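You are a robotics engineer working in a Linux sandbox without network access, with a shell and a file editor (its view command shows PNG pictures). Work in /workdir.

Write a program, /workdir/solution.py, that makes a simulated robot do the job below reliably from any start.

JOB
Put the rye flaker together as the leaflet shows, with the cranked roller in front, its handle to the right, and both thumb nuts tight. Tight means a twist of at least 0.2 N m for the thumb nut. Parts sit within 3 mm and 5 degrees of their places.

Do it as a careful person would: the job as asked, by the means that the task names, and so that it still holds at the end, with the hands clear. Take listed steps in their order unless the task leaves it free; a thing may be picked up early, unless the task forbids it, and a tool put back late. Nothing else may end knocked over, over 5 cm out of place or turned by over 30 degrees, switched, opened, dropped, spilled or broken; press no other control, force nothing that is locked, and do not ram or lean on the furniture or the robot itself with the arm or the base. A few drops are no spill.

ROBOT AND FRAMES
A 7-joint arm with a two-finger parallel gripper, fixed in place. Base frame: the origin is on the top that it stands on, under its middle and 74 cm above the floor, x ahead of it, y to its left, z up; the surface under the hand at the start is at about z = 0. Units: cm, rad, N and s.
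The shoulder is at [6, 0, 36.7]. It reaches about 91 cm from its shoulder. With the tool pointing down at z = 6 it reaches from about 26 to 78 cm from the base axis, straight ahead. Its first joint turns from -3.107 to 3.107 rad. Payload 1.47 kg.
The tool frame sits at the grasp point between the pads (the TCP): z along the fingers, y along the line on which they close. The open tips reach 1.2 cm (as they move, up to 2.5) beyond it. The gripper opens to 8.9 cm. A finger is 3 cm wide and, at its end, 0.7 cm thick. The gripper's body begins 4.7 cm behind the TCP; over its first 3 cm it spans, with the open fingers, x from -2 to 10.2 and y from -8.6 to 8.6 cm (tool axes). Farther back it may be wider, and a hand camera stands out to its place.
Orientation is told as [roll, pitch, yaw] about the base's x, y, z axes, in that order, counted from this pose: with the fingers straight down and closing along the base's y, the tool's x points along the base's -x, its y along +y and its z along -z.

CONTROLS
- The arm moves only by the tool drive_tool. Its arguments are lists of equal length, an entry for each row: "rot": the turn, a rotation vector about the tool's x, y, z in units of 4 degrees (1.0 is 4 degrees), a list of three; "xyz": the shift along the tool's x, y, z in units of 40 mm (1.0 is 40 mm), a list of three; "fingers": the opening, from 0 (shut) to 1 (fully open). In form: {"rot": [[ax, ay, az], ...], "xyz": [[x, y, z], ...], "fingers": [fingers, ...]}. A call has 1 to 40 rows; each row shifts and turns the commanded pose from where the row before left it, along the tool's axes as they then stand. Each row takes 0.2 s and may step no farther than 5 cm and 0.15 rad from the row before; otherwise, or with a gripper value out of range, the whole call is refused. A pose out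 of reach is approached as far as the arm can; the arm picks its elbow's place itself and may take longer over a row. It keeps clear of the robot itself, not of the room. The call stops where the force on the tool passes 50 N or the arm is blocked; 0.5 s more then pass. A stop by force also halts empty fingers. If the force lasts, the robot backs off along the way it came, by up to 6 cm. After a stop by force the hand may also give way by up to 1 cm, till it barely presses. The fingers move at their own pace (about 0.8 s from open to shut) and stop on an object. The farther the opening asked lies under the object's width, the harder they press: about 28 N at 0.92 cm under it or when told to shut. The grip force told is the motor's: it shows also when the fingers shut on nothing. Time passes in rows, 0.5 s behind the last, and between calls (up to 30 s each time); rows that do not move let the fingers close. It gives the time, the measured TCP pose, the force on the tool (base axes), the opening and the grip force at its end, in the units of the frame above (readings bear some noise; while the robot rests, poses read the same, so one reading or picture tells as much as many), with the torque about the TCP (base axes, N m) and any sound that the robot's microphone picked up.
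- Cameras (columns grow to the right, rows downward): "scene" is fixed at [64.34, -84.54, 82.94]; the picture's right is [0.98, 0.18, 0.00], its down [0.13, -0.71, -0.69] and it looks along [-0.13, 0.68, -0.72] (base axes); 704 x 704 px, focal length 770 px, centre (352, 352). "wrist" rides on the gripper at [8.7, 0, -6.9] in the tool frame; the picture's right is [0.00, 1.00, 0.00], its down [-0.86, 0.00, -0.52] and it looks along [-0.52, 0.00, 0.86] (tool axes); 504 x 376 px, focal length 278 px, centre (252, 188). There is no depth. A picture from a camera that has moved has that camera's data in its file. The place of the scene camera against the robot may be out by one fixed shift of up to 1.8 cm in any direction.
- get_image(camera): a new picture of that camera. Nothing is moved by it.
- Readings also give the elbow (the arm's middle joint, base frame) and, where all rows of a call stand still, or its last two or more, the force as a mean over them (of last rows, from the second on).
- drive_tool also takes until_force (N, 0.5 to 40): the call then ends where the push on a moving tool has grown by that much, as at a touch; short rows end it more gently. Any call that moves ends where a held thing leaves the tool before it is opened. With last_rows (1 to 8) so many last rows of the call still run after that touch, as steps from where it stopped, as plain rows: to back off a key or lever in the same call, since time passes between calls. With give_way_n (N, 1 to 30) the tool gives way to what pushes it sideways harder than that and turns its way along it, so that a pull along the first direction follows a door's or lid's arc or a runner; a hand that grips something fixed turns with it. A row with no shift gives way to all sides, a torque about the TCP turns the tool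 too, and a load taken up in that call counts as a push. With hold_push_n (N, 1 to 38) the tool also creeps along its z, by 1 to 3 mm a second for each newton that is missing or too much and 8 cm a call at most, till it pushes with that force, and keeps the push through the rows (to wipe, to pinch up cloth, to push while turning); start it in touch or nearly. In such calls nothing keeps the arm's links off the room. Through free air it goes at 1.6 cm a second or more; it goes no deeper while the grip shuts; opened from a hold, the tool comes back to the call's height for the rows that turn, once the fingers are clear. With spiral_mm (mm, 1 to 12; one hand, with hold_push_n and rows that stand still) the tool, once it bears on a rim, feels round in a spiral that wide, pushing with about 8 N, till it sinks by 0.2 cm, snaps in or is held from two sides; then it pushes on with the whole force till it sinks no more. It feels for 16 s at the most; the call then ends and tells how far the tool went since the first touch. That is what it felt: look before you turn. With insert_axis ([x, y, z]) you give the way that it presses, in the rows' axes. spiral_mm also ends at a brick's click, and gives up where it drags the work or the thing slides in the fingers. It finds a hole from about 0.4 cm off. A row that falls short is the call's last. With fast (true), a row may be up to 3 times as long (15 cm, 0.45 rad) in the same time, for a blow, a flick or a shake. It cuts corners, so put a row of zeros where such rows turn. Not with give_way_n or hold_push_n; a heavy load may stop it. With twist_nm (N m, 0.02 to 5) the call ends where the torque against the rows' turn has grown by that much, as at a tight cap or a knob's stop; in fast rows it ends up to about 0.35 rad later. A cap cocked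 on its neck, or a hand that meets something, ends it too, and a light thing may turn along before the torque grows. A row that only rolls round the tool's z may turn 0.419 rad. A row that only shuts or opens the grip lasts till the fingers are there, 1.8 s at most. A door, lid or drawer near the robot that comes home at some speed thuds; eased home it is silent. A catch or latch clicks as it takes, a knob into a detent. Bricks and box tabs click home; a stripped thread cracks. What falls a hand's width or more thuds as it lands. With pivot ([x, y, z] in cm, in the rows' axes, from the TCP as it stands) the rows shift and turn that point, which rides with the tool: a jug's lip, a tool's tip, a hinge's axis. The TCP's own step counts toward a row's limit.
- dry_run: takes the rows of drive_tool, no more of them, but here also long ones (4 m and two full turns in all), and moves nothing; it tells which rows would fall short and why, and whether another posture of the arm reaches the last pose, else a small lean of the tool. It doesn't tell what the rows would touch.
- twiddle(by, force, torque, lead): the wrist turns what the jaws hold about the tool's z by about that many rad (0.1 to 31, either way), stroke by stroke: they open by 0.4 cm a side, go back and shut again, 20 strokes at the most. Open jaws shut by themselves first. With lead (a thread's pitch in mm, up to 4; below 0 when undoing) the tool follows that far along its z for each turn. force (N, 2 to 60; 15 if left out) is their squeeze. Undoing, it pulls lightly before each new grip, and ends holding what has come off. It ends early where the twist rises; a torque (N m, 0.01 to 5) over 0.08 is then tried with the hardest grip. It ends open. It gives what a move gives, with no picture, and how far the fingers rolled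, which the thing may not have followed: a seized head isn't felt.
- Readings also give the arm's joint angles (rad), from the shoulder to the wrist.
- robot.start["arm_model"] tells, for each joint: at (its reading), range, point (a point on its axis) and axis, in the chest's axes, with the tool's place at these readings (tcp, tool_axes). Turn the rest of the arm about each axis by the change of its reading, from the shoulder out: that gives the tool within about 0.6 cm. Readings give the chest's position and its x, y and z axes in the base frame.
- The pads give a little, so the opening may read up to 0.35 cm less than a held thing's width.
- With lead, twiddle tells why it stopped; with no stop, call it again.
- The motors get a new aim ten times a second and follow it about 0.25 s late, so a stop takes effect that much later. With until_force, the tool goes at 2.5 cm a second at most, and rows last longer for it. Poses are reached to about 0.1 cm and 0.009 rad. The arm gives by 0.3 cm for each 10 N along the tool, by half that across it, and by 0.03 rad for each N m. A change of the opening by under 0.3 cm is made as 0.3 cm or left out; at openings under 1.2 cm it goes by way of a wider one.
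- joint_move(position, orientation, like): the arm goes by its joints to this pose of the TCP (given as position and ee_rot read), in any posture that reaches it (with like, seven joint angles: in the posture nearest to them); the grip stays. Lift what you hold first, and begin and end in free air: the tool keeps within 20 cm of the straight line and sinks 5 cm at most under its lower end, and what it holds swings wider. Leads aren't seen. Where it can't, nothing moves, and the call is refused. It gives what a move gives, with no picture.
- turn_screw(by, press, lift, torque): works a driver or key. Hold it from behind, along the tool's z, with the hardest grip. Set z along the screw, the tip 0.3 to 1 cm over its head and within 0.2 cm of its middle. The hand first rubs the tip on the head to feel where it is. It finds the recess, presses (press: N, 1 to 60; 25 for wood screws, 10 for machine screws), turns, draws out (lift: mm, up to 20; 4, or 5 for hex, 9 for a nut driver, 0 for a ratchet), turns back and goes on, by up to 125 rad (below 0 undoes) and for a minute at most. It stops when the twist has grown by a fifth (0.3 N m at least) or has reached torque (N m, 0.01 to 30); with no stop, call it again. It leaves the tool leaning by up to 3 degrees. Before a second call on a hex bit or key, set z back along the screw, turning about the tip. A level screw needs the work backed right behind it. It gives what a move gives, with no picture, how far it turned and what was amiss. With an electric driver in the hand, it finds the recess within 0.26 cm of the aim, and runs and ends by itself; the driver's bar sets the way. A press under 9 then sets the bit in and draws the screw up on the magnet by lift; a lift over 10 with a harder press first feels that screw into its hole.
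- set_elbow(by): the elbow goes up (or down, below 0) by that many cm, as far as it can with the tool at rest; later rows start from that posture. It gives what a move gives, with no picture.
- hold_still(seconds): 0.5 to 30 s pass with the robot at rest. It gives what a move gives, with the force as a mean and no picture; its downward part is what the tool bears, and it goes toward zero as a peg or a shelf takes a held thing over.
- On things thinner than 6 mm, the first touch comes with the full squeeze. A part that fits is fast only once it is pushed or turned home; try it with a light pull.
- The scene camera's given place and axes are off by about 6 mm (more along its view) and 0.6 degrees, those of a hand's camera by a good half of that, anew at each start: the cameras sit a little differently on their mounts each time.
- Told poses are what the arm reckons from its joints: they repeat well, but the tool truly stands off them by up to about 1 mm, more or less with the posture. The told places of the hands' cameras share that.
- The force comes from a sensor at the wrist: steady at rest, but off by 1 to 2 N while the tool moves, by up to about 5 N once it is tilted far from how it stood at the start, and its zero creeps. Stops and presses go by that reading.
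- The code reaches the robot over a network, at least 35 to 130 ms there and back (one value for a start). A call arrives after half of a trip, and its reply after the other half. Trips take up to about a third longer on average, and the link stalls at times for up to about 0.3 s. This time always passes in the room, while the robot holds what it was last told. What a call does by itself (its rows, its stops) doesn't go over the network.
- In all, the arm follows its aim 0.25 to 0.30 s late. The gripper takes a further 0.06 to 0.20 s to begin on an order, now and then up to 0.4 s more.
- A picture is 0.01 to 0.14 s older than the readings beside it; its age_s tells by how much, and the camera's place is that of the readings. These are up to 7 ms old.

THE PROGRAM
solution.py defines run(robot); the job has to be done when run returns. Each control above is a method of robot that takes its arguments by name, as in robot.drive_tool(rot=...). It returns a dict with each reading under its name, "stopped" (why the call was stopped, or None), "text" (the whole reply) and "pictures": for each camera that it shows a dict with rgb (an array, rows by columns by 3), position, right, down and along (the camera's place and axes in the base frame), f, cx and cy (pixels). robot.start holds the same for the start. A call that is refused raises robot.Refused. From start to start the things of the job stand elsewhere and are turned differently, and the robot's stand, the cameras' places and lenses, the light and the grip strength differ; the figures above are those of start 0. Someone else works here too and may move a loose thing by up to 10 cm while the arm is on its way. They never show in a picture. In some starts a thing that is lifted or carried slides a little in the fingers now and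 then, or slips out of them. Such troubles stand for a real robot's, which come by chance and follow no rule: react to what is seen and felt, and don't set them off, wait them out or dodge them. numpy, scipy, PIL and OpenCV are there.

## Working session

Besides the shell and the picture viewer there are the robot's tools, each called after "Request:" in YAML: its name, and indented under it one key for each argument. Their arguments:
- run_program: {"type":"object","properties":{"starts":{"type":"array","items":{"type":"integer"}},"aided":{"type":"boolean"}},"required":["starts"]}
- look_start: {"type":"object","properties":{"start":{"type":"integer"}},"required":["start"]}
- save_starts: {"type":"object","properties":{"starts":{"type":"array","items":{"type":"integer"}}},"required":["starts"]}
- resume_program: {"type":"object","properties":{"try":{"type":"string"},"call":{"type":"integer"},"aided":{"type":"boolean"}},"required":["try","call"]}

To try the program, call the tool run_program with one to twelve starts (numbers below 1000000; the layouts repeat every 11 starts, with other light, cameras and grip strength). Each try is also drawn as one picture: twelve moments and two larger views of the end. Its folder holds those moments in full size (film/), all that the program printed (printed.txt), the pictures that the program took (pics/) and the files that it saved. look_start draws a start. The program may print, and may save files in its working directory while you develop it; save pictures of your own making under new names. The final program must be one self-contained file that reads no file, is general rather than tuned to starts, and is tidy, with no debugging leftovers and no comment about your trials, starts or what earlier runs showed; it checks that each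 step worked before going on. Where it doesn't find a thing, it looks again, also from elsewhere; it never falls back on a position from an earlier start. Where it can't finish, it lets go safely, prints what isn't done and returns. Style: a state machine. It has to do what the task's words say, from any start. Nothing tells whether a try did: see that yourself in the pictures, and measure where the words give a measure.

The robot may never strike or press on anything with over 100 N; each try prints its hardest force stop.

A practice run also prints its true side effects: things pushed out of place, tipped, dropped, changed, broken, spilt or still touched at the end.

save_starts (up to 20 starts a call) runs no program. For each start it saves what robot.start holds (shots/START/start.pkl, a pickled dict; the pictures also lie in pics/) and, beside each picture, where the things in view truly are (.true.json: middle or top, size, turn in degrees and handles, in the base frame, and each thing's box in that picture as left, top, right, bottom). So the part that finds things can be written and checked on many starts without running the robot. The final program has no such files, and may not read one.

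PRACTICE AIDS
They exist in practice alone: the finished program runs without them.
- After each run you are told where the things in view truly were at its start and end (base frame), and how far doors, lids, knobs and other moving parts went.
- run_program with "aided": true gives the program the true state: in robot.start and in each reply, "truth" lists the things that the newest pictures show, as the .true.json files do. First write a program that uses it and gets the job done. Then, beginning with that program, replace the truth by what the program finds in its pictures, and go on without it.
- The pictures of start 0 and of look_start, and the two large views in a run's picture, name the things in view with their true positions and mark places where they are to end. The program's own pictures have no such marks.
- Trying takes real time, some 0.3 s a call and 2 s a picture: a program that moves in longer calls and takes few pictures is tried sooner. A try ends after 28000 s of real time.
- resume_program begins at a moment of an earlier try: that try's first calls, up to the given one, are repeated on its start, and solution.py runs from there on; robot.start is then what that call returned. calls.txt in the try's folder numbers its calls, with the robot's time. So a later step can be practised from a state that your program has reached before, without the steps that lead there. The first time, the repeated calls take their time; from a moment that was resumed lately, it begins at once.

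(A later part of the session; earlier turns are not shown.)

```bash
cd /workdir && cat src/g_plan.py
```

```text
# ---------------------------------------------------------------- planning grips and ways

APPROACH = 7.0  # the hand stops this far back from a grip to look
LIFT = 2.2  # a part is clear of its slot when lifted by this much
OVER_ALL = 31.0  # nothing on the table stands this high
OVERHANG = 7.0  # an unknown thing may reach this far past the patch of table that it hides
MODEL_ERROR = 0.6  # the arm's model may put the tool this far off its true place
SNUG = 0.12  # the least room that the fingers need
NARROW = 1.0  # in a tight spot they open by only this much more than a part's width
DEEP = 1.3  # and reach up to this far past the point that they pinch
STRADDLE = 2.8  # the opening that has the catcher's knob between the fingers
OVER_PUSH = 0.3  # the push on the catcher is aimed this far past its seat
TURNED_DROP = 0.6  # a part that was turned over may be let go this high over the table
PITCHES = np.radians([0, 10, -10, 20, -20, 30, -30, 38, -38, 45, -45, 52, 60])
MOVES = [move for move in itertools.product((0, -1, 1), (0, -1, 1), (1, 0)) if any(move)]


class Grip:
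    """A way to hold a thing: `hold` is the thing's pose in the tool's axes, `lie` how it is to be set down."""

    def __init__(self, hold, pinch, pitch, lie, turning):
        self.hold, self.width, self.lie = hold, pinch.width, lie
        self.drop = TURNED_DROP * turning
        self.cost = pinch.cost + 3.0 * abs(pitch)
        self.opening = min(self.width + 2.0, FULL_OPEN)
        self.loose = min(max(self.width + 0.9, 1.3), FULL_OPEN)
        self.place = None  # where it was planned to set the thing down
        self.topples = False  # the thing will not stay in that lie

    def tool(self, T):
        """The tool's pose when the thing has the pose T."""
        return T @ inverse(self.hold)


def grips(kind, T, lie, pitches=PITCHES, dearest=np.inf):
    """The ways to grip a thing at the pose T that is to be set down in this lie, the best liked first."""
    found, up = [], T[:3, :3] @ lie[2, :3]
    turning = up[2] < 0.85
    for pinch, side, pitch in itertools.product([p for p in PINCHES[kind] if p.cost < dearest], SIDES, pitches):
        closing = side * T[:3, :3] @ roll_of(kind, T)[:3, :3].T @ pinch.closing
        if abs(closing[2]) > 0.5 or abs(closing @ up) > 0.05:
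            continue
        tool = closing_along(closing, pitch)
        across, _, ahead = tool[:3, :3].T
        tip = placed(T, pinch.point) + pinch.past * ahead
        floor = (pinch.low + lie[2, 3] if lie[2, 2] > 0.9 else 0.15) - TURNED_DROP * turning
        tip += up * max(0, floor + 1.55 * abs(across @ up) - placed(lie @ inverse(T), tip)[2])
        tip[2] = max(tip[2], 0.15 + 1.55 * abs(across[2]) + (pinch.width / 2 + 1.8) * abs(closing[2]))
        if ahead @ up < -0.45:
            tool = shifted(tool, tip - tip_reach(pinch.width) * ahead)
            found.append(Grip(inverse(tool) @ T, pinch, np.arccos(min(-ahead[2], -ahead @ up, 1)), lie, turning))
    return sorted(found, key=lambda grip: grip.cost)


def closing_along(closing, pitch, at=(0, 0, 0)):
    """A tool pose with the fingers closing along this line."""
    return tool_pose(at, np.arctan2(-closing[0], closing[1]), pitch, np.arcsin(closing[2]))


def backed(T, by):
    """The tool drawn back along its fingers."""
    return T @ pose((0, 0, -by))


def dense(poses, step=1.5):
    """The poses and others between them."""
    found = [poses[0]]
    for A, B in zip(poses, poses[1:]):
        count = int(np.ceil(max(gap(A, B)[0] / step, 1e-3)))
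        found += [between(A, B, (k + 1) / count) for k in range(count)]
    return found


class Planner:
    def __init__(self, world):
        self.world, self.joints = world, world.joints
        self.barred = []  # tool poses that the robot would not go to
        self.snags = []  # tool poses at which something went wrong

    def posture(self, T, but=(), near=None):
        """Joint angles for a tool pose with the arm clear, or None."""
        if any(far < 2.0 and angle < 0.1 for far, angle in (gap(T, U) for U in self.barred)):
            return None
        q = self.joints.solve(T, near)
        return q if q is not None and self.world.arm_room(q, but) > 0.5 else None

    def followed(self, tools, but=()):
        """The arm's posture at the first of these tool poses, if it can go on through the rest."""
        first = q = self.posture(tools[0], but)
        for T in tools[1:]:
            q = None if q is None else self.posture(T, but, q)
        return None if q is None else first

    # ------------------------------------------------------------ taking and putting

    def pick_cost(self, thing, T, grip, but=()):
        """What it costs to take a thing from the pose T with this grip; inf if it can't be done."""
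        tool, skip = grip.tool(T), (thing, *but)
        tools = [backed(tool, APPROACH), tool, shifted(tool, LIFT * UP)]
        q = self.followed(tools, skip)
        if q is None or apart(finger_shape(grip.width + 0.6), tool, thing.shape, T, 1.0) < SNUG:
            return np.inf
        least = min(self.world.hand_room(U, grip.width, skip, 0.6) for U in tools[1:])
        for U in dense(tools[:2], 2.5):
            least = min(least, self.world.hand_room(U, grip.opening, skip, 0.6))
            if min(least, *(apart(s, U, thing.shape, T, 1.0) for s in (finger_shape(grip.opening), BODY))) < SNUG:
                return np.inf
        cramped = 1.5 * (0.6 - least) + 0.2 * (2.5 - self.world.room(BODY, tool, skip, 2.5))
        hidden = sum(self.world.hides(placed(U, HAND_CAMERA[:3, 3]), placed(T, thing.shape.middle), skip)
                     for U in tools[:2])
        failed = sum(far < APPROACH + 1 and angle < 0.25 for far, angle in (gap(tool, U) for U in self.snags))
        return cramped + 0.7 * hidden + failed + self.joints.strain(q)

    def put_cost(self, thing, path, grip, carrier=None, but=()):
        """What it costs to lead a held thing along the path and let it go; inf if it can't be done."""
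        world, skip, end = self.world, (thing, *but), grip.tool(path[-1])
        inside = (*skip, carrier, *world.riders(carrier)) if carrier else skip
        least = world.hand_room(end, grip.loose, skip, 0.5)
        for T in path[:0:-1] + dense(path, 2.5):
            least = min(least, world.hand_room(grip.tool(T), grip.width, skip, 0.5))
            if least < SNUG or world.room(thing.shape, T, inside, 0.5) < 0.4:
                return np.inf
        away = [end, shifted(end, APPROACH * UP)]
        q = self.followed([grip.tool(T) for T in path] + away[1:], skip)
        if q is None or min(world.hand_room(U, grip.loose, skip, 0.5) for U in dense(away, 2.5)) < SNUG:
            return np.inf
        return max(0.0, 0.5 - least) + max(0.0, abs(q[6]) - 2.5)

    def ways_in(self, thing, step, but=()):
        """The ways by which a part may go to its seat: a cost, and poses in the frame's axes."""
        seat, ways = pose(step.seat), []
        if step.kind == "catcher":
            stops = [stop for stop in (-5.0, -6.0, -7.7) if self.shove(stop, (thing, *but), 0.45)]
            for start, stop in itertools.product((-11.9, -9.5, -7.7, -6.0, -5.0), stops):
                moves = ((0, start, 13.5), (0, start, 0.1), (0, stop, 0.1))
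                if start <= stop:
                    ways.append((0.4 * (start + 11.9) - 0.3 * (stop + 5.0), [shifted(seat, by) for by in moves]))
        else:
            lift = STUD_TOP + 1.5 - step.seat[2] + (2.0 if "roller" in step.kind else 0.0)
            for k in range(TURNS[step.kind]):
                end = seat @ spin(2, 2 * PI * k / TURNS[step.kind]) @ roll_of(thing.kind, thing.T)
                ways.append((0.0, [shifted(end, lift * UP), end]))
        return sorted(ways, key=lambda way: way[0])

    def way_in(self, thing, ways, grip, but=()):
        """The cheapest of these ways with this grip: its cost and its poses."""
        frame, best = self.world.one("frame"), (np.inf, None)
        for extra, path in ways:
            if extra + 0.4 < best[0]:
                cost = extra + self.put_cost(thing, [frame.T @ T for T in path], grip, frame, but)
                best = min(best, (cost, path), key=lambda way: way[0])
        return best

    def seating(self, thing, step, but=()):
        """The best few grips with which the part can go into its seat, with their costs."""
        pitches = PITCHES[np.abs(PITCHES) < {"nut": 0.01, "catcher": 0.6}.get(step.kind, 0.4)]
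        lie = resting(thing.kind, roll_of(thing.kind, thing.T))
        ways, found = self.ways_in(thing, step, but), []
        for grip in grips(thing.kind, shifted(lie, 10 * UP), lie, pitches, dearest=1):
            if len(found) < 16:
                cost = grip.cost + self.way_in(thing, ways, grip, but)[0]
                found += [(cost, grip)] if np.isfinite(cost) else []
        return sorted(found, key=lambda choice: choice[0])

    def direct(self, thing, T, seating):
        """The best of the seating grips with which a thing can be taken from the pose T, or None."""
        best = (np.inf, None)
        for cost, grip in seating:
            if cost < best[0] and T[2, :3] @ grip.lie[2, :3] > 0.85:
                best = min(best, (cost + self.pick_cost(thing, T, grip), grip), key=lambda choice: choice[0])
        return best[1]

    def free_spots(self, thing):
        """Places in easy reach with room all round, the roomiest first."""
        world = self.world
        cells = world.cells(radius=60.0)[::7]
        cells = cells[np.linalg.norm(cells[:, :2] - self.joints.shoulder[:2], axis=1) > 34]
        ring = circle(np.zeros(3), UP, thing.shape.radius + 2, 12)[0]
        bare = (world.covered(cells[:, None] + ring).max(1) < 3) & (world.covered(cells) < 2)
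        room = np.minimum((world.inside_rim(cells) - 5) * bare, world.clearance(cells, [thing]))
        for at, radius in [(T[:3, 3], 0.0) for T in self.snags] + [(at, OVERHANG) for at in world.strange_places()]:
            room = np.minimum(room, np.linalg.norm((at - cells)[:, :2], axis=1) - radius)
        merit = np.minimum(room, thing.shape.radius + 7) - 0.03 * np.linalg.norm(cells - thing.at, axis=1)
        for _ in range(4):
            best = merit.argmax()
            yield cells[best]
            merit[np.linalg.norm(cells - cells[best], axis=1) < 8] = -np.inf

    def places(self, thing, T, grip):
        """Poses in which a thing taken from T might be set down, each with the rest or holder that would take it."""
        slotted = grip.lie[:3, :3] if CARRIER.get(thing.kind) == "rest" else np.eye(3)
        if thing.kind in CARRIER and slotted[2] @ grip.lie[2, :3] > 0.9 and not grip.topples:
            for carrier in self.world.all(CARRIER[thing.kind]):
                yield from ((slot @ pose(turn=slotted), carrier) for slot in self.world.free_slots(carrier))
            if all(lie[2, :3] @ grip.lie[2, :3] < 0.95 for lie in lies(thing.kind)):
                return
        heading = yaw_of(grip.tool(T)) - self.joints.bearing(T[:3, 3]) - yaw_of(grip.tool(grip.lie))
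        poses = [upright(spot[0], spot[1], self.joints.bearing(spot) + heading + turn) @ grip.lie
                 for spot in self.free_spots(thing) for turn in (0, 0.8, -0.8, 1.6, -1.6, 2.4, -2.4, PI)]
        poses.sort(key=lambda U: max(self.joints.strain(self.joints.solve(backed(grip.tool(U), APPROACH))), 0.2))
        yield from ((U, None) for U in poses)

    def parking(self, thing, T, grip, seating):
        """A place to which this grip can bring a thing from T, and from which it can go on to its seat; or None."""
        for place, carrier in self.places(thing, T, grip):
            path = [shifted(place, 5 * UP), shifted(place, grip.drop * UP * (carrier is None))]
            if np.isfinite(self.put_cost(thing, path, grip, carrier)):
                if not seating or grip.topples or self.direct(thing, place, seating[:6]):
                    return place, carrier
                if self.fetch(thing, place, seating, as_it_lies=False):
                    return place, carrier
        return None

    def fetch(self, thing, T, seating=(), as_it_lies=True):
        """The best grip that takes a thing from T to a better place, or turns it more upright; or None."""
        ways = better_lies(thing.kind, T)
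        for lie in ways if as_it_lies else ways[:-1]:
            choices = [(grip.cost + self.pick_cost(thing, T, grip), grip) for grip in grips(thing.kind, T, lie)]
            for cost, grip in sorted(choices, key=lambda choice: choice[0])[:8]:
                grip.place = np.isfinite(cost) and self.parking(thing, T, grip, seating)
                if grip.place:
                    return grip
        return None

    def deepest(self, thing, tool, width):
        """How far the tool must be drawn back till the fingers have room round a thing; inf if that is too far."""
        back = 0.0
        for _ in range(4):
            T = backed(tool, back)
            room = apart(finger_shape(width + 0.6), T, thing.shape, thing.T, 0.2)
            for opening in (width + NARROW, width):
                room = min(room, self.world.hand_room(T, opening, [thing], 0.2)) if room > back - DEEP else room
            if room >= SNUG:
                return back
            back += SNUG + 0.03 - room
            if back > DEEP:
                break
        return np.inf

    def odd_tools(self, thing):
        """Tool poses round a thing in random order, each with its pinch and how far it stands aside of that."""
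        pinches = [pinch for pinch in odd_pinches(thing.kind) if abs(thing.T[2, :3] @ pinch.closing) < 0.88]
        ways = list(itertools.product(pinches, SIDES, PITCHES, (-1.0, -0.5, 0.0, 0.0, 0.5, 1.0)))
        for k in np.random.default_rng(len(self.snags)).permutation(len(ways)):
            pinch, side, pitch, aside = ways[k]
            tool = closing_along(side * thing.T[:3, :3] @ pinch.closing, pitch, placed(thing.T, pinch.point))
            tool = tool @ pose((aside, 0, DEEP - tip_reach(pinch.width)))
            if tool[2, 2] < -0.45 and self.joints.may_reach(backed(tool, DEEP)):
                yield tool, pinch, abs(aside)

    def odd_grips(self, thing):
        """Tool poses and pinches of any sort that are in reach and have room round a thing; the best first."""
        found = []
        for tool, pinch, aside in itertools.islice(self.odd_tools(thing), 2500):
            back = self.deepest(thing, tool, pinch.width) if len(found) < 150 else np.inf
            if back < DEEP and self.posture(backed(tool, back), [thing]) is not None:
                lever = np.linalg.norm(pinch.point - thing.shape.filling.mean(0))
                cost = lever + 1.5 * back + aside + 3 * np.arccos(min(-tool[2, 2], 1))
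                found.append((backed(tool, back), pinch._replace(cost=cost)))
        return sorted(found, key=lambda way: way[1].cost)

    def salvage(self, thing):
        """A grip that gets a thing out of a tight spot, if only to let it topple on a free place; or None."""
        hanging = resting(thing.kind, pose(turn=thing.T[:3, :3]))
        for tool, pinch in self.odd_grips(thing):
            for lie in better_lies(thing.kind, thing.T) + [hanging]:
                grip = Grip(inverse(tool) @ thing.T, pinch, 0.0, lie, True)
                grip.opening, grip.topples = min(grip.width + NARROW, FULL_OPEN), lie is hanging
                if not np.isfinite(self.pick_cost(thing, thing.T, grip)):
                    break
                grip.place = grip.tool(lie)[2, 2] < -0.45 and self.parking(thing, thing.T, grip, ())
                if grip.place:
                    return grip
        return None

    def outlets(self, thing):
        """Straight shifts along the table that bring a thing nearer or more into the open, the best first."""
        def merit(by):
            T = shifted(thing.T, by)
            room = self.world.room(thing.shape, T, [thing], 6.0)
            return room, room - 0.5 * max(abs(self.joints.radius(T[:3, 3]) - 48) - 18, 0) - 0.05 * np.linalg.norm(by)

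        (first_room, first), found = merit(np.zeros(3)), []
        for way in circle(np.zeros(3), UP, 1.0, 60)[0]:
            for far in range(1, 13):
                room, gain = merit(far * way)
                if room < min(first_room, 0.0) - 0.4 or self.world.inside_rim(thing.middle + far * way) < 8:
                    break
                found += [(gain, far * way)] if far % 3 == 0 and gain > first + 0.3 else []
        return [by for _, by in sorted(found, key=lambda outlet: -outlet[0])]

    def dragging(self, thing):
        """A tool pose with the shut fingers on a thing, and a shift that draws it to a better place; or None."""
        def fits(tools):
            clear = all(self.world.hand_room(T, 0.0, [thing], 0.3) > SNUG for T in dense(tools))
            return clear and self.followed(tools, [thing]) is not None

        shape, starts = thing.shape, []
        sky = placed(inverse(thing.T), 1000 * UP)
        tops = placed(thing.T, sky + shape.crossing(sky, shape.filling)[:, None] * (shape.filling - sky))
        tops = sorted(tops, key=lambda top: np.linalg.norm((top - thing.middle)[:2]))[:45:8]
        for top, pitch, yaw in itertools.product(tops, PITCHES, np.arange(0, 2 * PI, PI / 12)):
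            tool = tool_pose((0, 0, 0), yaw, pitch)
            tool = shifted(tool, top - placed(tool, (-1.55 * np.sign(tool[2, 0].round(2)), 0, tip_reach(0.0))))
            if len(starts) < 30 and fits([tool]) and fits([tool, backed(tool, APPROACH)]):
                starts.append(tool)
        for by, tool in itertools.product(self.outlets(thing)[:20], starts):
            end = shifted(tool, by)
            if fits([end, tool]) and fits([end, backed(end, APPROACH)]):
                return tool, by
        return None

    def moves(self, step):
        """What might be taken next, the best first: a thing, a grip or None, and whether it is only set down."""
        frame = self.world.one("frame")
        yield from ((thing, self.fetch(thing, thing.T), True) for thing in self.shut_in_by(step))
        parts = sorted(self.world.loose(step.kind), key=lambda thing: (
            thing.carrier is not frame, not thing.fallen, abs(self.joints.radius(thing.at) - 45)))
        first = parts[:1] if parts[0].fallen else parts
        seating = self.seating(parts[0], step, parts[1:] if parts[0].carrier is frame else ())
        if seating:
            yield from ((thing, self.direct(thing, thing.T, seating), False) for thing in first)
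            yield from ((thing, self.fetch(thing, thing.T, seating), True) for thing in first)
            others = self.in_the_way(parts[0].at, lambda away: self.can_take(parts[0], away))
        else:
            others = self.in_the_way(placed(frame.T, (0, -6, 0)), lambda away: self.seating(parts[0], step, away))
        yield from ((other, self.fetch(other, other.T), True) for other in others)
        yield from ((thing, self.salvage(thing), True) for thing in (first if seating else others))
        yield from ((thing, self.direct(thing, thing.T, seating), False) for thing in parts[len(first):])

    def move_for(self, step):
        return next((move for move in self.moves(step) if move[1]), None)

    def can_take(self, thing, but=()):
        return any(np.isfinite(self.pick_cost(thing, thing.T, grip, but))
                   for lie in better_lies(thing.kind, thing.T) for grip in grips(thing.kind, thing.T, lie))

    def in_the_way(self, at, works):
        """The fewest loose parts round a place without which something works."""
        loose = [thing for thing in self.world.things if thing.kind in PINCHES and not thing.carrier]
        away = sorted(loose, key=lambda thing: np.linalg.norm(thing.middle - at))[:6]
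        if not works(away):
            return []
        for thing in away[::-1]:
            fewer = [other for other in away if other is not thing]
            away = fewer if works(fewer) else away
        return away

    def shut_in_by(self, step):
        """The parts that could no longer be taken once this step is done."""
        world, frame = self.world, self.world.one("frame")
        near = [thing for thing in world.things if thing.kind in PINCHES and not thing.carrier
                and thing.kind != step.kind and np.linalg.norm(thing.at - frame.at) < 20]
        world.things.append(Thing(step.kind, frame.T @ pose(step.seat), frame))
        shut_in = [thing for thing in near if not self.can_take(thing)]
        world.things.pop()
        return shut_in

    def shove(self, out, but, margin):
        """An opening and tool poses that push the catcher home from this far out; or None.

        A finger is on each side of its knob, or else the back of the shut fingers is on the knob's end.
        """
        frame = self.world.one("frame")

        def astride(y, side, lean):
            tool = tool_pose((0, 0, 0), side * PI / 2, -side * lean)
            corner = placed(tool, (-side * 1.55, 0, tip_reach(STRADDLE)))
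            return frame.T @ shifted(tool, (0, y - 5.5, 2.6 + 3.1 * np.sin(lean)) - corner)

        def end_on(y, yaw):
            return frame.T @ tool_pose((0, y - 8.2, 2.9 + tip_reach(0.0)), yaw)

        ways = [(STRADDLE, astride(out - run_up, side, first), astride(OVER_PUSH, side, last))
                for last, first in itertools.product((0.33, 0.45, 0.55), (0.33, 0.15, 0.0))
                for side, run_up in itertools.product(SIDES, (1.6, 0.6))]
        ways += [(0.0, end_on(out - 1.0, yaw), end_on(OVER_PUSH, yaw)) for yaw in (0, PI)]
        for opening, start, end in ways:
            tools = [shifted(start, 6 * UP), start, end, backed(end, APPROACH + 2)]
            if self.followed(tools, but) is not None and self.world.hand_room(start, opening, but) > margin:
                if all(self.world.hand_room(T, opening, but, 0.5) > 0.2 for T in dense(tools)):
                    return opening, tools
        return None

    # ------------------------------------------------------------ ways through the air

    def room_at(self, T, q, width, load):
        """The least room round the arm, the hand and its load (a thing and its grip, or None)."""
        but = load[:1] if load else ()
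        least = min(self.world.hand_room(T, width, but), self.world.arm_room(q, but))
        if load:
            least = min(least, self.world.room(load[0].shape, T @ load[1].hold, but), self.lowest(T, width, load))
        return least

    @staticmethod
    def lowest(T, width, load):
        shapes = [(finger_shape(width), T), (BODY, T)] + ([(load[0].shape, T @ load[1].hold)] if load else [])
        return min(placed(U, shape.corners)[:, 2].min() for shape, U in shapes)

    def is_free(self, T, q, width, load, slack=0.0):
        high = self.lowest(T, width, load) + slack > self.world.unknown
        return high and self.room_at(T, q, width, load) + slack > 2.0

    def viewpoints(self, target, distance, turns=(0, 0.8, -0.8, 1.6, -1.6, 2.4, -2.4),
                   pitches=(0.45, 0.25, 0.65, 0.05, 0.85, 1.0)):
        """Free tool poses from which the camera has the target before it."""
        for turn, pitch in itertools.product(turns, pitches):
            T = tool_pose((0, 0, 0), self.joints.bearing(target) + PI + turn, pitch)
            T = shifted(T, target - placed(T @ HAND_CAMERA, (0, -0.1 * distance, distance)))
            q = self.posture(T)
            if q is not None and self.is_free(T, q, FULL_OPEN, None):
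                yield T

    def lifts(self, T, q, width, load):
        """Ways up from this pose into free air, searched in small steps: cost, corners and last posture."""
        here, top = min(self.room_at(T, q, width, load), 1.5), OVER_ALL - self.lowest(T, width, load)
        moves = MOVES[:1] + [tuple(np.round(-T[:3, 2], 2))] + MOVES[1:]
        queue, tried, found = [(0.0, 0.0, [(0, 0, 0)], (0, 0, 0), q)], set(), {}
        while queue and len(tried) < 400:
            _, cost, corners, last, near = heapq.heappop(queue)
            cell = tuple(round(2 * x) for x in corners[-1])
            if cell in tried:
                continue
            tried.add(cell)
            U, height = shifted(T, corners[-1]), corners[-1][2]
            near = self.joints.solve(U, near) if any(cell) else q
            room = -np.inf if near is None else self.room_at(U, near, width, load)
            if room < min(here, 0.6) - 0.15:
                continue
            cost += 3 * max(0.0, here - room)
            if room > 2.0 and self.lowest(U, width, load) > self.world.unknown:
                found.setdefault(round(height), (cost, [shifted(T, corner) for corner in corners], near))
                if height >= top:
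                    break
            stride = 2 if room > 1.5 else 1
            for move in moves if room > 0.6 else moves[:2]:
                total = cost + stride * np.linalg.norm(move) + (move != last) * (0.5 if move == MOVES[0] else 1.5)
                to = tuple(a + stride * b for a, b in zip(corners[-1], move))
                way = (corners[:-1] if move == last else corners) + [to]
                heapq.heappush(queue, (total - 1.8 * min(to[2], top) - 3 * min(room, 2.0), total, way, move, near))
        ways = list(found.values())
        return ways + [way for way in (self.levelled(*way, width, load) for way in ways[::2]) if way]

    def levelled(self, cost, corners, q, width, load):
        """A way up that goes on to turn a slanted tool straight down; None if it is not slanted or has no room."""
        T = corners[-1]
        if T[2, 2] < -0.95:
            return None
        axis = np.cross(UP, T[:3, 2])
        level = pose(T[:3, 3], turned(axis / np.linalg.norm(axis) * np.arccos(-T[2, 2])) @ T[:3, :3])
        for share in (0.25, 0.5, 0.75, 1.0):
            q = self.joints.solve(between(T, level, share), q if share < 1 else None)
            if q is None or not self.is_free(between(T, level, share), q, width, load):
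                return None
        return cost + 8.0, corners + [level], q

    def sweep_is_clear(self, start, end, width, load, slack=0.0):
        count = int(np.abs((end - start) * (2.5, 2, 1, 1.5, 1, 1, 0.5)).max() / 0.1) + 2
        postures = np.linspace(start, end, count)
        return all(self.is_free(self.joints.forward(q)[0], q, width, load, slack)
                   for q in postures[np.argsort(np.abs(np.arange(count) - count / 2))])

    def route(self, T, q, goal, width, load):
        """A way from the pose T to the goal: the corners of a way up from each, and the posture over the goal."""
        q_goal = self.joints.solve(goal)
        if q_goal is None:
            return None
        pairs = itertools.product(self.lifts(T, q, width, load), self.lifts(goal, q_goal, width, load))
        pairs = sorted(pairs, key=lambda pair: sum(cost + 5 * self.joints.strain(q) for cost, _, q in pair))
        for (_, up, q_start), (_, down, q_end) in pairs:
            if self.sweep_is_clear(q_start, q_end, width, load):
                return up, down, q_end
        return None
```

```bash
cd /workdir && ls runs | tail -14; grep -n -i "short\|trouble" runs/048_start81/log.txt | head -30; cat w/dbg.py; cat w/dbg2.py
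```

```text
047_start97
047_start98
048_start100
048_start101
048_start102
048_start103
048_start104
048_start105
048_start106
048_start107
048_start81
048_start92
048_start93
048_start99
243:>>> trouble: the catcher has left the fingers
852:>>> trouble: the panel is not where it was
1347:>>> trouble: the hopper has left the fingers
1425:584 drive 2  t 1200.6 [ 30.62 -16.93  21.08] F [-0.3  0.1  0. ] w 2.13 0.0 q   {'out of reach, approached as far as the arm can': "row 1 (row 1: the arm would meet the robot's body; short by 1.3 cm and 0.0 rad)"}
1426:    SHORT from [ 2.39 -0.69 -2.25  3.01  1.23 -1.65  0.13] [ 30.69 -16.96  21.11] to [ 28.69 -16.96  19.11] [ 0.35 -0.79 -0.5 ] now [ 2.39 -0.69 -2.25  3.01  1.23 -1.65  0.14] [ 30.62 -16.93  21.08] time: 1200.6 | position: [30.62, -16.93, 21.08] | ee_rot: [-0.005, 1.045, 1.977] | ft_force: [-0.3, 0.1, 0.0] | ft_torque: [-0.03, -0.02, 0.04] | width: 2.13 | grasp_force: 0.0 | joint angles: [2.386, -0.693, -2.25, 3.014, 1.227, -1.651, 0.136] | elbow: [24.31, -11.59, 57.2] | out of reach, approached as far as the arm can: row 1 (row 1: the arm would meet the robot's body; short by 1.3 cm and 0.0 rad) | joints allow
1427:>>> trouble: a straight move fell short
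1434:587 drive 3  t 1204.8 [ 30.64 -16.94  22.72] F [-0.4  0.   0. ] w 2.13 0.0 q   {'out of reach, approached as far as the arm can': "row 2 (row 2: the arm would meet the robot's body; short by 2.9 cm and 0.0 rad)"}
1435:    SHORT from [ 2.39 -0.69 -2.25  3.01  1.23 -1.65  0.14] [ 30.62 -16.93  21.08] to [ 30.62 -16.93  27.08] [ 0.35 -0.79 -0.5 ] now [ 2.31 -0.6  -2.13  3.03  1.3  -1.58  0.08] [ 30.64 -16.94  22.72] time: 1204.8 | position: [30.64, -16.94, 22.72] | ee_rot: [-0.005, 1.045, 1.977] | ft_force: [-0.4, 0.0, 0.0] | ft_torque: [-0.02, -0.03, 0.05] | width: 2.13 | grasp_force: 0.0 | joint angles: [2.314, -0.597, -2.126, 3.028, 1.299, -1.585, 0.077] | elbow: [22.0, -10.8, 59.39] | out of reach, approached as far as the arm can: row 2 (row 2: the arm would meet the robot's body; short by 2.9 cm and 0.0 rad) | joints allow
1436:>>> trouble: a straight move fell short
1443:590 drive 3  t 1208.6 [ 30.65 -16.93  22.7 ] F [-0.4  0.1  0. ] w 2.13 0.1 q   {'out of reach, approached as far as the arm can': "row 1 (row 1: the arm would meet the robot's body; short by 1.5 cm and 0.0 rad)"}
1444:    SHORT from [ 2.31 -0.6  -2.13  3.03  1.3  -1.59  0.08] [ 30.64 -16.94  22.72] to [ 30.64 -16.94  28.72] [ 0.35 -0.79 -0.5 ] now [ 2.31 -0.6  -2.13  3.03  1.3  -1.58  0.08] [ 30.65 -16.93  22.7 ] time: 1208.6 | position: [30.65, -16.93, 22.7] | ee_rot: [-0.005, 1.045, 1.977] | ft_force: [-0.4, 0.1, 0.0] | ft_torque: [-0.04, -0.03, 0.04] | width: 2.13 | grasp_force: 0.1 | joint angles: [2.314, -0.599, -2.128, 3.028, 1.297, -1.585, 0.079] | elbow: [22.0, -10.8, 59.39] | out of reach, approached as far as the arm can: row 1 (row 1: the arm would meet the robot's body; short by 1.5 cm and 0.0 rad) | joints allow 
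1445:>>> trouble: a straight move fell short
1452:593 drive 3  t 1212.6 [ 30.65 -16.93  22.7 ] F [-0.4  0.1 -0.1] w 2.13 0.2 q   {'out of reach, approached as far as the arm can': "row 1 (row 1: the arm would meet the robot's body; short by 1.5 cm and 0.0 rad)"}
1453:    SHORT from [ 2.31 -0.6  -2.13  3.03  1.3  -1.58  0.08] [ 30.65 -16.93  22.7 ] to [ 30.65 -16.93  28.7 ] [ 0.35 -0.79 -0.5 ] now [ 2.31 -0.6  -2.13  3.03  1.3  -1.58  0.08] [ 30.65 -16.93  22.7 ] time: 1212.6 | position: [30.65, -16.93, 22.7] | ee_rot: [-0.005, 1.045, 1.977] | ft_force: [-0.4, 0.1, -0.1] | ft_torque: [-0.04, -0.03, 0.03] | width: 2.13 | grasp_force: 0.2 | joint angles: [2.314, -0.599, -2.128, 3.028, 1.297, -1.585, 0.079] | elbow: [22.0, -10.8, 59.39] | out of reach, approached as far as the arm can: row 1 (row 1: the arm would meet the robot's body; short by 1.5 cm and 0.0 rad) | joints allow
1454:>>> trouble: a straight move fell short
1457:595 drive 7  t 1214.2 [ 30.65 -16.93  22.7 ] F [-0.4  0.  -0.1] w 2.13 0.1 q   {'out of reach, approached as far as the arm can': "row 1 (row 1: the arm would meet the robot's body; short by 0.7 cm and 0.0 rad)"}
1458:    SHORT from [ 2.32 -0.6  -2.13  3.03  1.3  -1.59  0.08] [ 30.65 -16.93  22.7 ] to [ 30.65 -16.93  36.  ] [ 0.35 -0.79 -0.5 ] now [ 2.31 -0.6  -2.13  3.03  1.3  -1.58  0.08] [ 30.65 -16.93  22.7 ] time: 1214.2 | position: [30.65, -16.93, 22.7] | ee_rot: [-0.005, 1.045, 1.977] | ft_force: [-0.4, 0.0, -0.1] | ft_torque: [-0.04, -0.03, 0.04] | width: 2.13 | grasp_force: 0.1 | joint angles: [2.314, -0.599, -2.128, 3.028, 1.297, -1.585, 0.079] | elbow: [22.0, -10.8, 59.39] | out of reach, approached as far as the arm can: row 1 (row 1: the arm would meet the robot's body; short by 0.7 cm and 0.0 rad) | joints allow
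1474:>>> trouble: the arm would not swing there
import pickle, time, sys
np.set_printoptions(precision=2, suppress=True, linewidth=200)
_LOG = open('log.txt', 'w')
def log(*a): print(*a, file=_LOG, flush=True)
_print = print
def print(*a, **k):
    _print(*a, **k)
    if 'file' not in k: _print('>>>', *a, file=_LOG, flush=True)
_shots = []
class Spy:
    def __init__(s, r): s.r = r; s.start = r.start; s.Refused = r.Refused; s.n = 0; s.job = None
    def __getattr__(s, name):
        def f(**k):
            try: o = getattr(s.r, name)(**k)
            except s.r.Refused as e:
                s.n += 1; log(s.n, name, 'REFUSED', e); raise
            s.n += 1
            if name == 'get_image':
                p = dict(o['pictures'][k['camera']]); j = s.job
                p.update(tag='%d %s' % (s.n, j.state), cam=k['camera'], truth=o.get('truth'), width=j.arm.width, n=s.n, state=j.state, mount=j.hand.mount.copy() if j.step else j.hand.mount,
                         things=[(t.kind, t.T.copy()) for t in j.world.things], held=j.hand.load and (j.thing.kind, j.grip.hold.copy()), held_index=j.hand.load and j.world.things.index(j.thing))
                _shots.append(p); log(s.n, 'picture', len(_shots) - 1)
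            elif 'position' in o:
                opt = {a: b for a, b in k.items() if a not in ('rot', 'xyz', 'fingers', 'position', 'orientation', 'like', 'insert_axis')}
                log(s.n, name[:5], len(k.get('xyz', [])), opt or '', 't', o['time'], np.array(o['position']), 'F', np.array(o['ft_force']), 'w', o['width'], o['grasp_force'],
                    'q', np.round(o['joint angles'], 1) if name in ('joint_move', 'set_elbow') else '', (o['stopped'] or '')[:90], {a: b for a, b in o.items() if a not in KEYS and 'stopped' not in a} or '')
                if name == 'twiddle' or 'spiral_mm' in k: log('   TEXT', o['text'].split('chest axes')[-1].split('\n', 1)[-1].replace('\n', ' | '), o['ft_torque'])
            return o
        return f
KEYS = ('stopped', 'text', 'time', 'position', 'ee_rot', 'ft_force', 'ft_torque', 'width', 'grasp_force', 'joint angles', 'elbow', 'chest position', 'chest axes', 'pictures', 'truth', 'mean force', "joints allow a turn about the tool's z of")
def _wrap(name):
    f = getattr(Job, name)
    def g(self):
        self.state = name; t0 = time.process_time()
        log('==', name, self.step and self.step.kind, self.thing and self.thing.kind)
        try: return f(self)
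        finally:
            if time.process_time() - t0 > 3: log('   cpu', round(time.process_time() - t0, 1))
            if name == 'find': log('   ', ' | '.join('%s %s %d' % (t.kind, t.at[:2], np.degrees(yaw_of(t.T))) for t in self.world.things), 'missing', self.world.missing())
            if name == 'plan' and self.grip: log('    grip tilt %d w %.1f cost %.2f park %s at %s' % (np.degrees(np.arccos(min(1, -self.grip.tool(self.thing.T)[2, 2]))), self.grip.width, self.grip.cost, self.parking, self.thing.at))
            if name == 'calibrate': log('    mount', self.hand.mount[:3, 3], np.degrees(turn_vector(self.hand.mount[:3, :3])))
    setattr(Job, name, g)
for _n in STATES if 'STATES' in globals() else 'rise survey calibrate plan drag reach take park carry align insert slide push screw check recover back_out find inspect give_up'.split():
    if hasattr(Job, _n): _wrap(_n)
_fit = fit
_names = {id(v): k for k, v in SHAPES.items()}
def fit(shape, T, views, others=(), slack=0.6, play=ON_TABLE, about=None, calibrate=False):
    U, sc = _fit(shape, T, views, others, slack, play, about, calibrate)
    if sys._getframe(1).f_code.co_name not in ('settle', 'spot_riders', '<genexpr>'):
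        A = T if about is None else about
        log('    fit', _names.get(id(shape)), 'score %.2f' % sc, 'd', A[:3, :3].T @ (U[:3, 3] - T[:3, 3]), 'r', np.degrees(A[:3, :3].T @ turn_vector(U[:3, :3] @ T[:3, :3].T)))
    return U, sc
_among = Search.among
def among(self, cells, ways):
    T, sc = _among(self, cells, ways); log('    among', self.kind, '%.2f' % sc, T[:3, 3], 'up %.2f' % T[2, 2]); return T, sc
Search.among = among
_measure = Eyes.measure
def measure(self, thing, view):
    T = thing.T; ok = _measure(self, thing, view); log('    measure', thing.kind, ok, thing.at - T[:3, 3], round(np.degrees(gap(T, thing.T)[1]), 1), err(thing)); return ok
Eyes.measure = measure
_in_seat = Eyes.in_seat
def in_seat(self, thing, step, views):
    ok = _in_seat(self, thing, step, views); log('    in_seat', thing.kind, ok, err(thing)); return ok
Eyes.in_seat = in_seat
KIND={'flaker frame':'frame','enamel catcher':'catcher','bronze bearing':'bearing','black keeper':'keeper','green panel':'panel','cranked roller':'cranked roller','plain roller':'plain roller','top plate':'plate','copper hopper':'hopper','thumb nut':'nut','panel holder':'holder','roller rest':'rest','leaflet':'leaflet'}
def err(thing):
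    if not _shots or not _shots[-1]['truth']: return ''
    c = [t for t in _shots[-1]['truth'] if KIND.get(t['name']) == thing.kind]
    if not c: return ''
    mid = placed(thing.T, thing.shape.middle)
    t = min(c, key=lambda t: np.linalg.norm(mid - t['centre']))
    n = TURNS[thing.kind]
    return 'ERR %s %.1f tilt %.1f/%s' % (thing.T[:3, :3].T @ (mid - t['centre']), np.degrees(wrap((yaw_of(thing.T) - np.radians(t['yaw'])) * n) / n), np.degrees(np.arccos(min(1, thing.T[2, 2]))), t['tilt'])
_mh = Hand.follow_slide
def follow_slide(self, view):
    r = _mh(self, view); log('    hold', 'SLID' if r else '', err(self.load[0])); return r
Hand.follow_slide = follow_slide
_mf = Eyes.measure_frame
def measure_frame(self, view):
    r = _mf(self, view); F = self.world.one('frame'); log('    frame', r, F.at, round(np.degrees(yaw_of(F.T)), 2), err(F)); return r
Eyes.measure_frame = measure_frame
def run(robot):
    spy = Spy(robot); job = spy.job = Job(spy); job.state = ''
    try: job.run()
    finally:
        pickle.dump(_shots, open('shots.pkl', 'wb'))
        pickle.dump({k: v for k, v in robot.start.items()}, open('start.pkl', 'wb'))
_sweep = Planner.sweep_is_clear
_last = {}
def sweep_is_clear(self, start, end, width, load, slack=0.0):
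    ok = _sweep(self, start, end, width, load, slack)
    if not slack: _last['q'] = start
    else: log('    SWEEP', ok, 'dq %.2f' % np.abs(start - _last['q']).max(), 'real', start, 'planned', _last['q'], 'end', end)
    return ok
Planner.sweep_is_clear = sweep_is_clear
_line = Arm.line
def line(self, T, speed=16.0, settle=0):
    q0, a0 = self.q, self.aim
    ok = _line(self, T, speed, settle)
    if not ok: log('    SHORT from', q0, a0[:3, 3], 'to', T[:3, 3], T[:3, 2], 'now', self.q, self.tool[:3, 3], self.reading['text'][:400].replace('\n', ' | '))
    return ok
Arm.line = line
```

```bash
cd /workdir && sed -n 1395,1500p runs/048_start81/log.txt | cut -c1-260
```

```text
566 drive 2  t 1172.8 [ 31.81 -22.45   2.9 ] F [-0.2 -0.4  0.1] w 4.41 28.5 q   
567 picture 121
    fit hopper score 0.51 d [-0.21 -0.    0.07] r [ 0.  -5.1 -0. ]
568 drive 3  t 1174.1 [ 31.77 -22.4    5.1 ] F [-0.1  0.1 -1. ] w 4.41 27.9 q   
== park hopper hopper
569 drive 4  t 1177.2 [ 31.74 -22.41  12.12] F [-0.3  0.1 -1.5] w 4.41 27.8 q   
    SWEEP True dq 0.04 real [-0.74  0.24 -0.02  2.39  0.1   0.87  0.14] planned [-0.77  0.24  0.02  2.39  0.09  0.87  0.15] end [-0.98  0.4   0.02  2.14  0.08  0.96  0.15]
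570 joint 0  t 1178.3 [ 30.53 -32.51  12.1 ] F [-0.3  0.2 -0.7] w 4.41 27.9 q [-1.   0.4 -0.   2.1  0.1  1.   0.1]  
571 drive 3  t 1179.6 [ 30.48 -32.53   8.04] F [-0.2  0.3 -0.8] w 4.41 27.6 q   
572 drive 3  t 1180.8 [ 30.48 -32.52   8.05] F [-0.2  0.2 -0.8] w 4.41 27.4 q   
573 picture 122
    fit None score 0.85 d [-0.01  0.    0.01] r [-0.01  0.12  0.01]
    fit None score 0.84 d [-0.01  0.    0.01] r [-0.01  0.14  0.01]
    fit None score 0.85 d [-0.01  0.    0.01] r [-0.01  0.11  0.01]
    fit None score 0.85 d [-0.01  0.    0.01] r [-0.01  0.2   0.01]
    hold  
574 drive 3  t 1182.7 [ 30.62 -32.6    6.5 ] F [-0.2  0.3 -1.1] w 4.41 28.6 q   
575 drive 11 {'until_force': 4.0} t 1185.7 [ 30.61 -32.57   2.92] F [0.  0.5 0.1] w 4.41 27.7 q  stopped in row 11: the force on the tool changed by as much as was asked; the commanded po 
576 drive 1  t 1186.7 [ 30.6  -32.56   2.92] F [-0.1  0.5  0.1] w 5.31 0.0 q   
577 drive 1  t 1187.5 [ 30.6  -32.56   2.92] F [-0.1  0.5  0. ] w 5.31 0.0 q   
578 drive 7  t 1189.5 [ 30.59 -32.54   9.98] F [-0.3  0.2 -0.2] w 5.31 0.0 q   
== plan hopper hopper
    grip tilt 59 w 0.1 cost 6.14 park True at [ 30.38 -32.2    1.45]
== reach hopper hopper
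579 drive 1  t 1192.0 [ 30.57 -32.53   9.96] F [-0.2  0.2 -0.4] w 2.13 0.0 q   
580 drive 1  t 1193.1 [ 30.5  -32.53  11.97] F [0.  0.4 0.4] w 2.13 0.0 q   
    SWEEP True dq 0.05 real [-0.93  0.4  -0.03  2.14  0.1   0.96  0.13] planned [-0.98  0.4   0.02  2.14  0.08  0.95  0.15] end [ 0.43 -0.11 -0.04  3.    1.69 -1.06 -0.29]
581 joint 0  t 1195.1 [ 48.04 -19.6   17.28] F [-0.1  0.5 -0.4] w 2.13 0.0 q [-0.2  0.1 -0.   2.6  0.9 -0.  -0.1]  
582 joint 0  t 1197.0 [ 30.66 -16.92  29.1 ] F [-0.4  0.3 -0.1] w 2.13 0.0 q [ 0.4 -0.1  0.   3.   1.7 -1.1 -0.3]  
583 drive 4  t 1199.8 [ 30.72 -16.98  21.14] F [-0.5  0.2 -0.1] w 2.13 0.1 q   
584 drive 2  t 1200.6 [ 30.62 -16.93  21.08] F [-0.3  0.1  0. ] w 2.13 0.0 q   {'out of reach, approached as far as the arm can': "row 1 (row 1: the arm would meet the robot's body; short by 1.3 cm and 0.0 rad)"}
    SHORT from [ 2.39 -0.69 -2.25  3.01  1.23 -1.65  0.13] [ 30.69 -16.96  21.11] to [ 28.69 -16.96  19.11] [ 0.35 -0.79 -0.5 ] now [ 2.39 -0.69 -2.25  3.01  1.23 -1.65  0.14] [ 30.62 -16.93  21.08] time: 1200.6 | position: [30.62, -16.93, 21.08] | ee_rot: [-0
>>> trouble: a straight move fell short
== recover hopper hopper
585 drive 1  t 1201.4 [ 30.62 -16.93  21.09] F [-0.4  0.3  0. ] w 2.13 0.1 q   
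== plan hopper hopper
    grip tilt 59 w 0.1 cost 6.14 park True at [ 30.38 -32.2    1.45]
== reach hopper hopper
586 drive 1  t 1203.4 [ 30.62 -16.93  21.09] F [-0.4  0.1 -0.1] w 2.13 0.1 q   
587 drive 3  t 1204.8 [ 30.64 -16.94  22.72] F [-0.4  0.   0. ] w 2.13 0.0 q   {'out of reach, approached as far as the arm can': "row 2 (row 2: the arm would meet the robot's body; short by 2.9 cm and 0.0 rad)"}
    SHORT from [ 2.39 -0.69 -2.25  3.01  1.23 -1.65  0.14] [ 30.62 -16.93  21.08] to [ 30.62 -16.93  27.08] [ 0.35 -0.79 -0.5 ] now [ 2.31 -0.6  -2.13  3.03  1.3  -1.58  0.08] [ 30.64 -16.94  22.72] time: 1204.8 | position: [30.64, -16.94, 22.72] | ee_rot: [-0
>>> trouble: a straight move fell short
== recover hopper hopper
588 drive 1  t 1205.6 [ 30.65 -16.93  22.69] F [-0.5  0.   0. ] w 2.13 0.1 q   
== plan hopper hopper
    grip tilt 59 w 0.1 cost 6.14 park True at [ 30.38 -32.2    1.45]
== reach hopper hopper
589 drive 1  t 1207.5 [ 30.65 -16.93  22.7 ] F [-0.4  0.1 -0.1] w 2.13 0.0 q   
590 drive 3  t 1208.6 [ 30.65 -16.93  22.7 ] F [-0.4  0.1  0. ] w 2.13 0.1 q   {'out of reach, approached as far as the arm can': "row 1 (row 1: the arm would meet the robot's body; short by 1.5 cm and 0.0 rad)"}
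    SHORT from [ 2.31 -0.6  -2.13  3.03  1.3  -1.59  0.08] [ 30.64 -16.94  22.72] to [ 30.64 -16.94  28.72] [ 0.35 -0.79 -0.5 ] now [ 2.31 -0.6  -2.13  3.03  1.3  -1.58  0.08] [ 30.65 -16.93  22.7 ] time: 1208.6 | position: [30.65, -16.93, 22.7] | ee_rot: [-0.
>>> trouble: a straight move fell short
== recover hopper hopper
591 drive 1  t 1209.5 [ 30.65 -16.93  22.7 ] F [-0.5  0.1 -0.1] w 2.13 0.1 q   
== plan hopper hopper
    grip tilt 59 w 0.1 cost 6.14 park True at [ 30.38 -32.2    1.45]
== reach hopper hopper
592 drive 1  t 1211.5 [ 30.65 -16.93  22.7 ] F [-0.5  0.2 -0.1] w 2.13 0.0 q   
593 drive 3  t 1212.6 [ 30.65 -16.93  22.7 ] F [-0.4  0.1 -0.1] w 2.13 0.2 q   {'out of reach, approached as far as the arm can': "row 1 (row 1: the arm would meet the robot's body; short by 1.5 cm and 0.0 rad)"}
    SHORT from [ 2.31 -0.6  -2.13  3.03  1.3  -1.58  0.08] [ 30.65 -16.93  22.7 ] to [ 30.65 -16.93  28.7 ] [ 0.35 -0.79 -0.5 ] now [ 2.31 -0.6  -2.13  3.03  1.3  -1.58  0.08] [ 30.65 -16.93  22.7 ] time: 1212.6 | position: [30.65, -16.93, 22.7] | ee_rot: [-0.
>>> trouble: a straight move fell short
== recover hopper hopper
594 drive 1  t 1213.4 [ 30.65 -16.93  22.7 ] F [-0.4  0.1 -0.2] w 2.13 0.0 q   
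595 drive 7  t 1214.2 [ 30.65 -16.93  22.7 ] F [-0.4  0.  -0.1] w 2.13 0.1 q   {'out of reach, approached as far as the arm can': "row 1 (row 1: the arm would meet the robot's body; short by 0.7 cm and 0.0 rad)"}
    SHORT from [ 2.32 -0.6  -2.13  3.03  1.3  -1.59  0.08] [ 30.65 -16.93  22.7 ] to [ 30.65 -16.93  36.  ] [ 0.35 -0.79 -0.5 ] now [ 2.31 -0.6  -2.13  3.03  1.3  -1.58  0.08] [ 30.65 -16.93  22.7 ] time: 1214.2 | position: [30.65, -16.93, 22.7] | ee_rot: [-0.
596 drive 8  t 1216.4 [ 36.96 -22.01  36.02] F [-0.4  0.1 -0.1] w 2.13 0.1 q   
597 joint 0  t 1218.1 [ 36.91 -21.98  36.01] F [-0.3  0.2 -0.1] w 2.13 0.0 q [ 2.1  0.4 -2.1  2.7  1.9 -0.6 -0. ]  
598 set_e 0 {'by': 20.0} t 1219.4 [ 36.92 -21.99  35.98] F [-0.3  0.1 -0.3] w 2.13 0.0 q [ 2.5  0.2 -2.5  2.7  1.7 -0.8  0.1]  {'out of reach, approached as far as the arm can': 'row 1'}
== plan hopper hopper
    grip tilt 59 w 0.1 cost 6.14 park True at [ 30.38 -32.2    1.45]
== reach hopper hopper
599 drive 1  t 1221.4 [ 36.93 -21.99  36.  ] F [-0.3  0.1 -0.2] w 2.13 0.0 q   
    SWEEP True dq 0.00 real [ 2.54  0.24 -2.49  2.68  1.75 -0.83  0.06] planned [ 2.54  0.24 -2.49  2.68  1.75 -0.83  0.06] end [ 0.6   0.98 -0.14  2.97  1.15 -1.07  0.95]
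600 joint 0  t 1225.7 [ 39.9  -17.59  39.6 ] F [-0.3  0.   0.3] w 2.13 0.1 q [ 1.9  1.5 -2.   3.  -1.  -0.1  2.7]  
601 joint_move REFUSED it found no way there; nothing moved
602 joint 0  t 1227.9 [ 36.54 -21.76  14.45] F [-0.3  0.1 -0.1] w 2.13 0.1 q [ 1.2  1.2 -1.   3.   0.2 -0.6  1.7]  
603 joint_move REFUSED it found no way there; nothing moved
604 joint_move REFUSED it found no way there; nothing moved
605 joint 0  t 1229.2 [ 34.43 -20.96  11.45] F [-0.3  0.2  0.2] w 2.13 0.0 q [ 1.   1.2 -0.8  3.   0.5 -0.7  1.5]  
606 joint_move REFUSED it found no way there; nothing moved
>>> trouble: the arm would not swing there
== recover hopper hopper
607 drive 1  t 1230.1 [ 34.45 -20.98  11.47] F [-0.3  0.1  0.3] w 2.13 0.0 q   
608 drive 15 {'until_force': 10.0} t 1234.3 [ 31.91 -15.62  15.27] F [-0.4  0.  -0.1] w 2.13 0.2 q   
== plan hopper hopper
   cpu 6.4
    grip tilt 10 w 4.4 cost 3.52 park True at [ 30.38 -32.2    1.45]
== reach hopper hopper
609 drive 1  t 1241.9 [ 31.89 -15.63  15.27] F [-0.5  0.  -0.1] w 6.45 0.0 q   
610 drive 12  t 1245.3 [ 31.93 -15.62  15.26] F [-0.3  0.1  0. ] w 6.45 0.1 q   
    SWEEP True dq 3.09 real [ 2.54  0.19 -3.08  2.84  0.03  0.49  0.68] planned [-0.54 -0.19  0.    2.84 -0.    0.49  0.7 ] end [-0.96  0.32  0.02  2.28  0.05  0.7   0.18]
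611 joint 0  t 1247.8 [ 31.64 -25.62  18.36] F [-0.2  0.3  0.1] w 6.45 0.1 q [ 1.3  0.3 -2.   2.7  0.1  0.6  0.5]  
612 joint 0  t 1249.8 [ 29.27 -30.67  14.23] F [-0.1  0.3  0.2] w 6.45 0.1 q [ 0.2  0.3 -1.   2.5  0.   0.6  0.3]  
613 joint 0  t 1251.9 [ 30.91 -33.45  11.62] F [-0.3  0.3 -0.2] w 6.45 0.1 q [-1.   0.3  0.   2.3  0.   0.7  0.2]  
614 drive 2  t 1253.0 [ 30.88 -33.39   9.61] F [-0.5  0.2  0.3] w 6.45 0.1 q   
615 picture 123
    among hopper 0.60 [ 30.41 -32.12   1.44] up 0.25
    measure hopper True [ 0.03  0.08 -0.01] 0.2 
   cpu 5.6
== take hopper hopper
616 drive 1  t 1258.9 [ 30.94 -33.2    8.18] F [-0.3  0.2  0. ] w 6.45 0.1 q   
617 drive 3 {'until_force': 5.0} t 1260.1 [ 30.83 -32.93   6.68] F [-0.1  0.3  0.1] w 6.45 0.1 q   
618 picture 124
    fit hopper score 0.47 d [ 0.04 -0.01  0.05] r [0.11 0.22 0.12]
619 drive 9 {'until_force': 5.0} t 1262.7 [ 30.4  -32.24   2.7 ] F [-0.1  0.3  0.2] w 6.45 0.1 q   
620 drive 1  t 1264.1 [ 30.4  -32.23   2.7 ] F [0.1 0.3 0.3] w 4.41 27.9 q   
621 drive 2  t 1265.1 [ 30.4  -32.23   2.7 ] F [0.  0.2 0.2] w 4.41 27.5 q   
```

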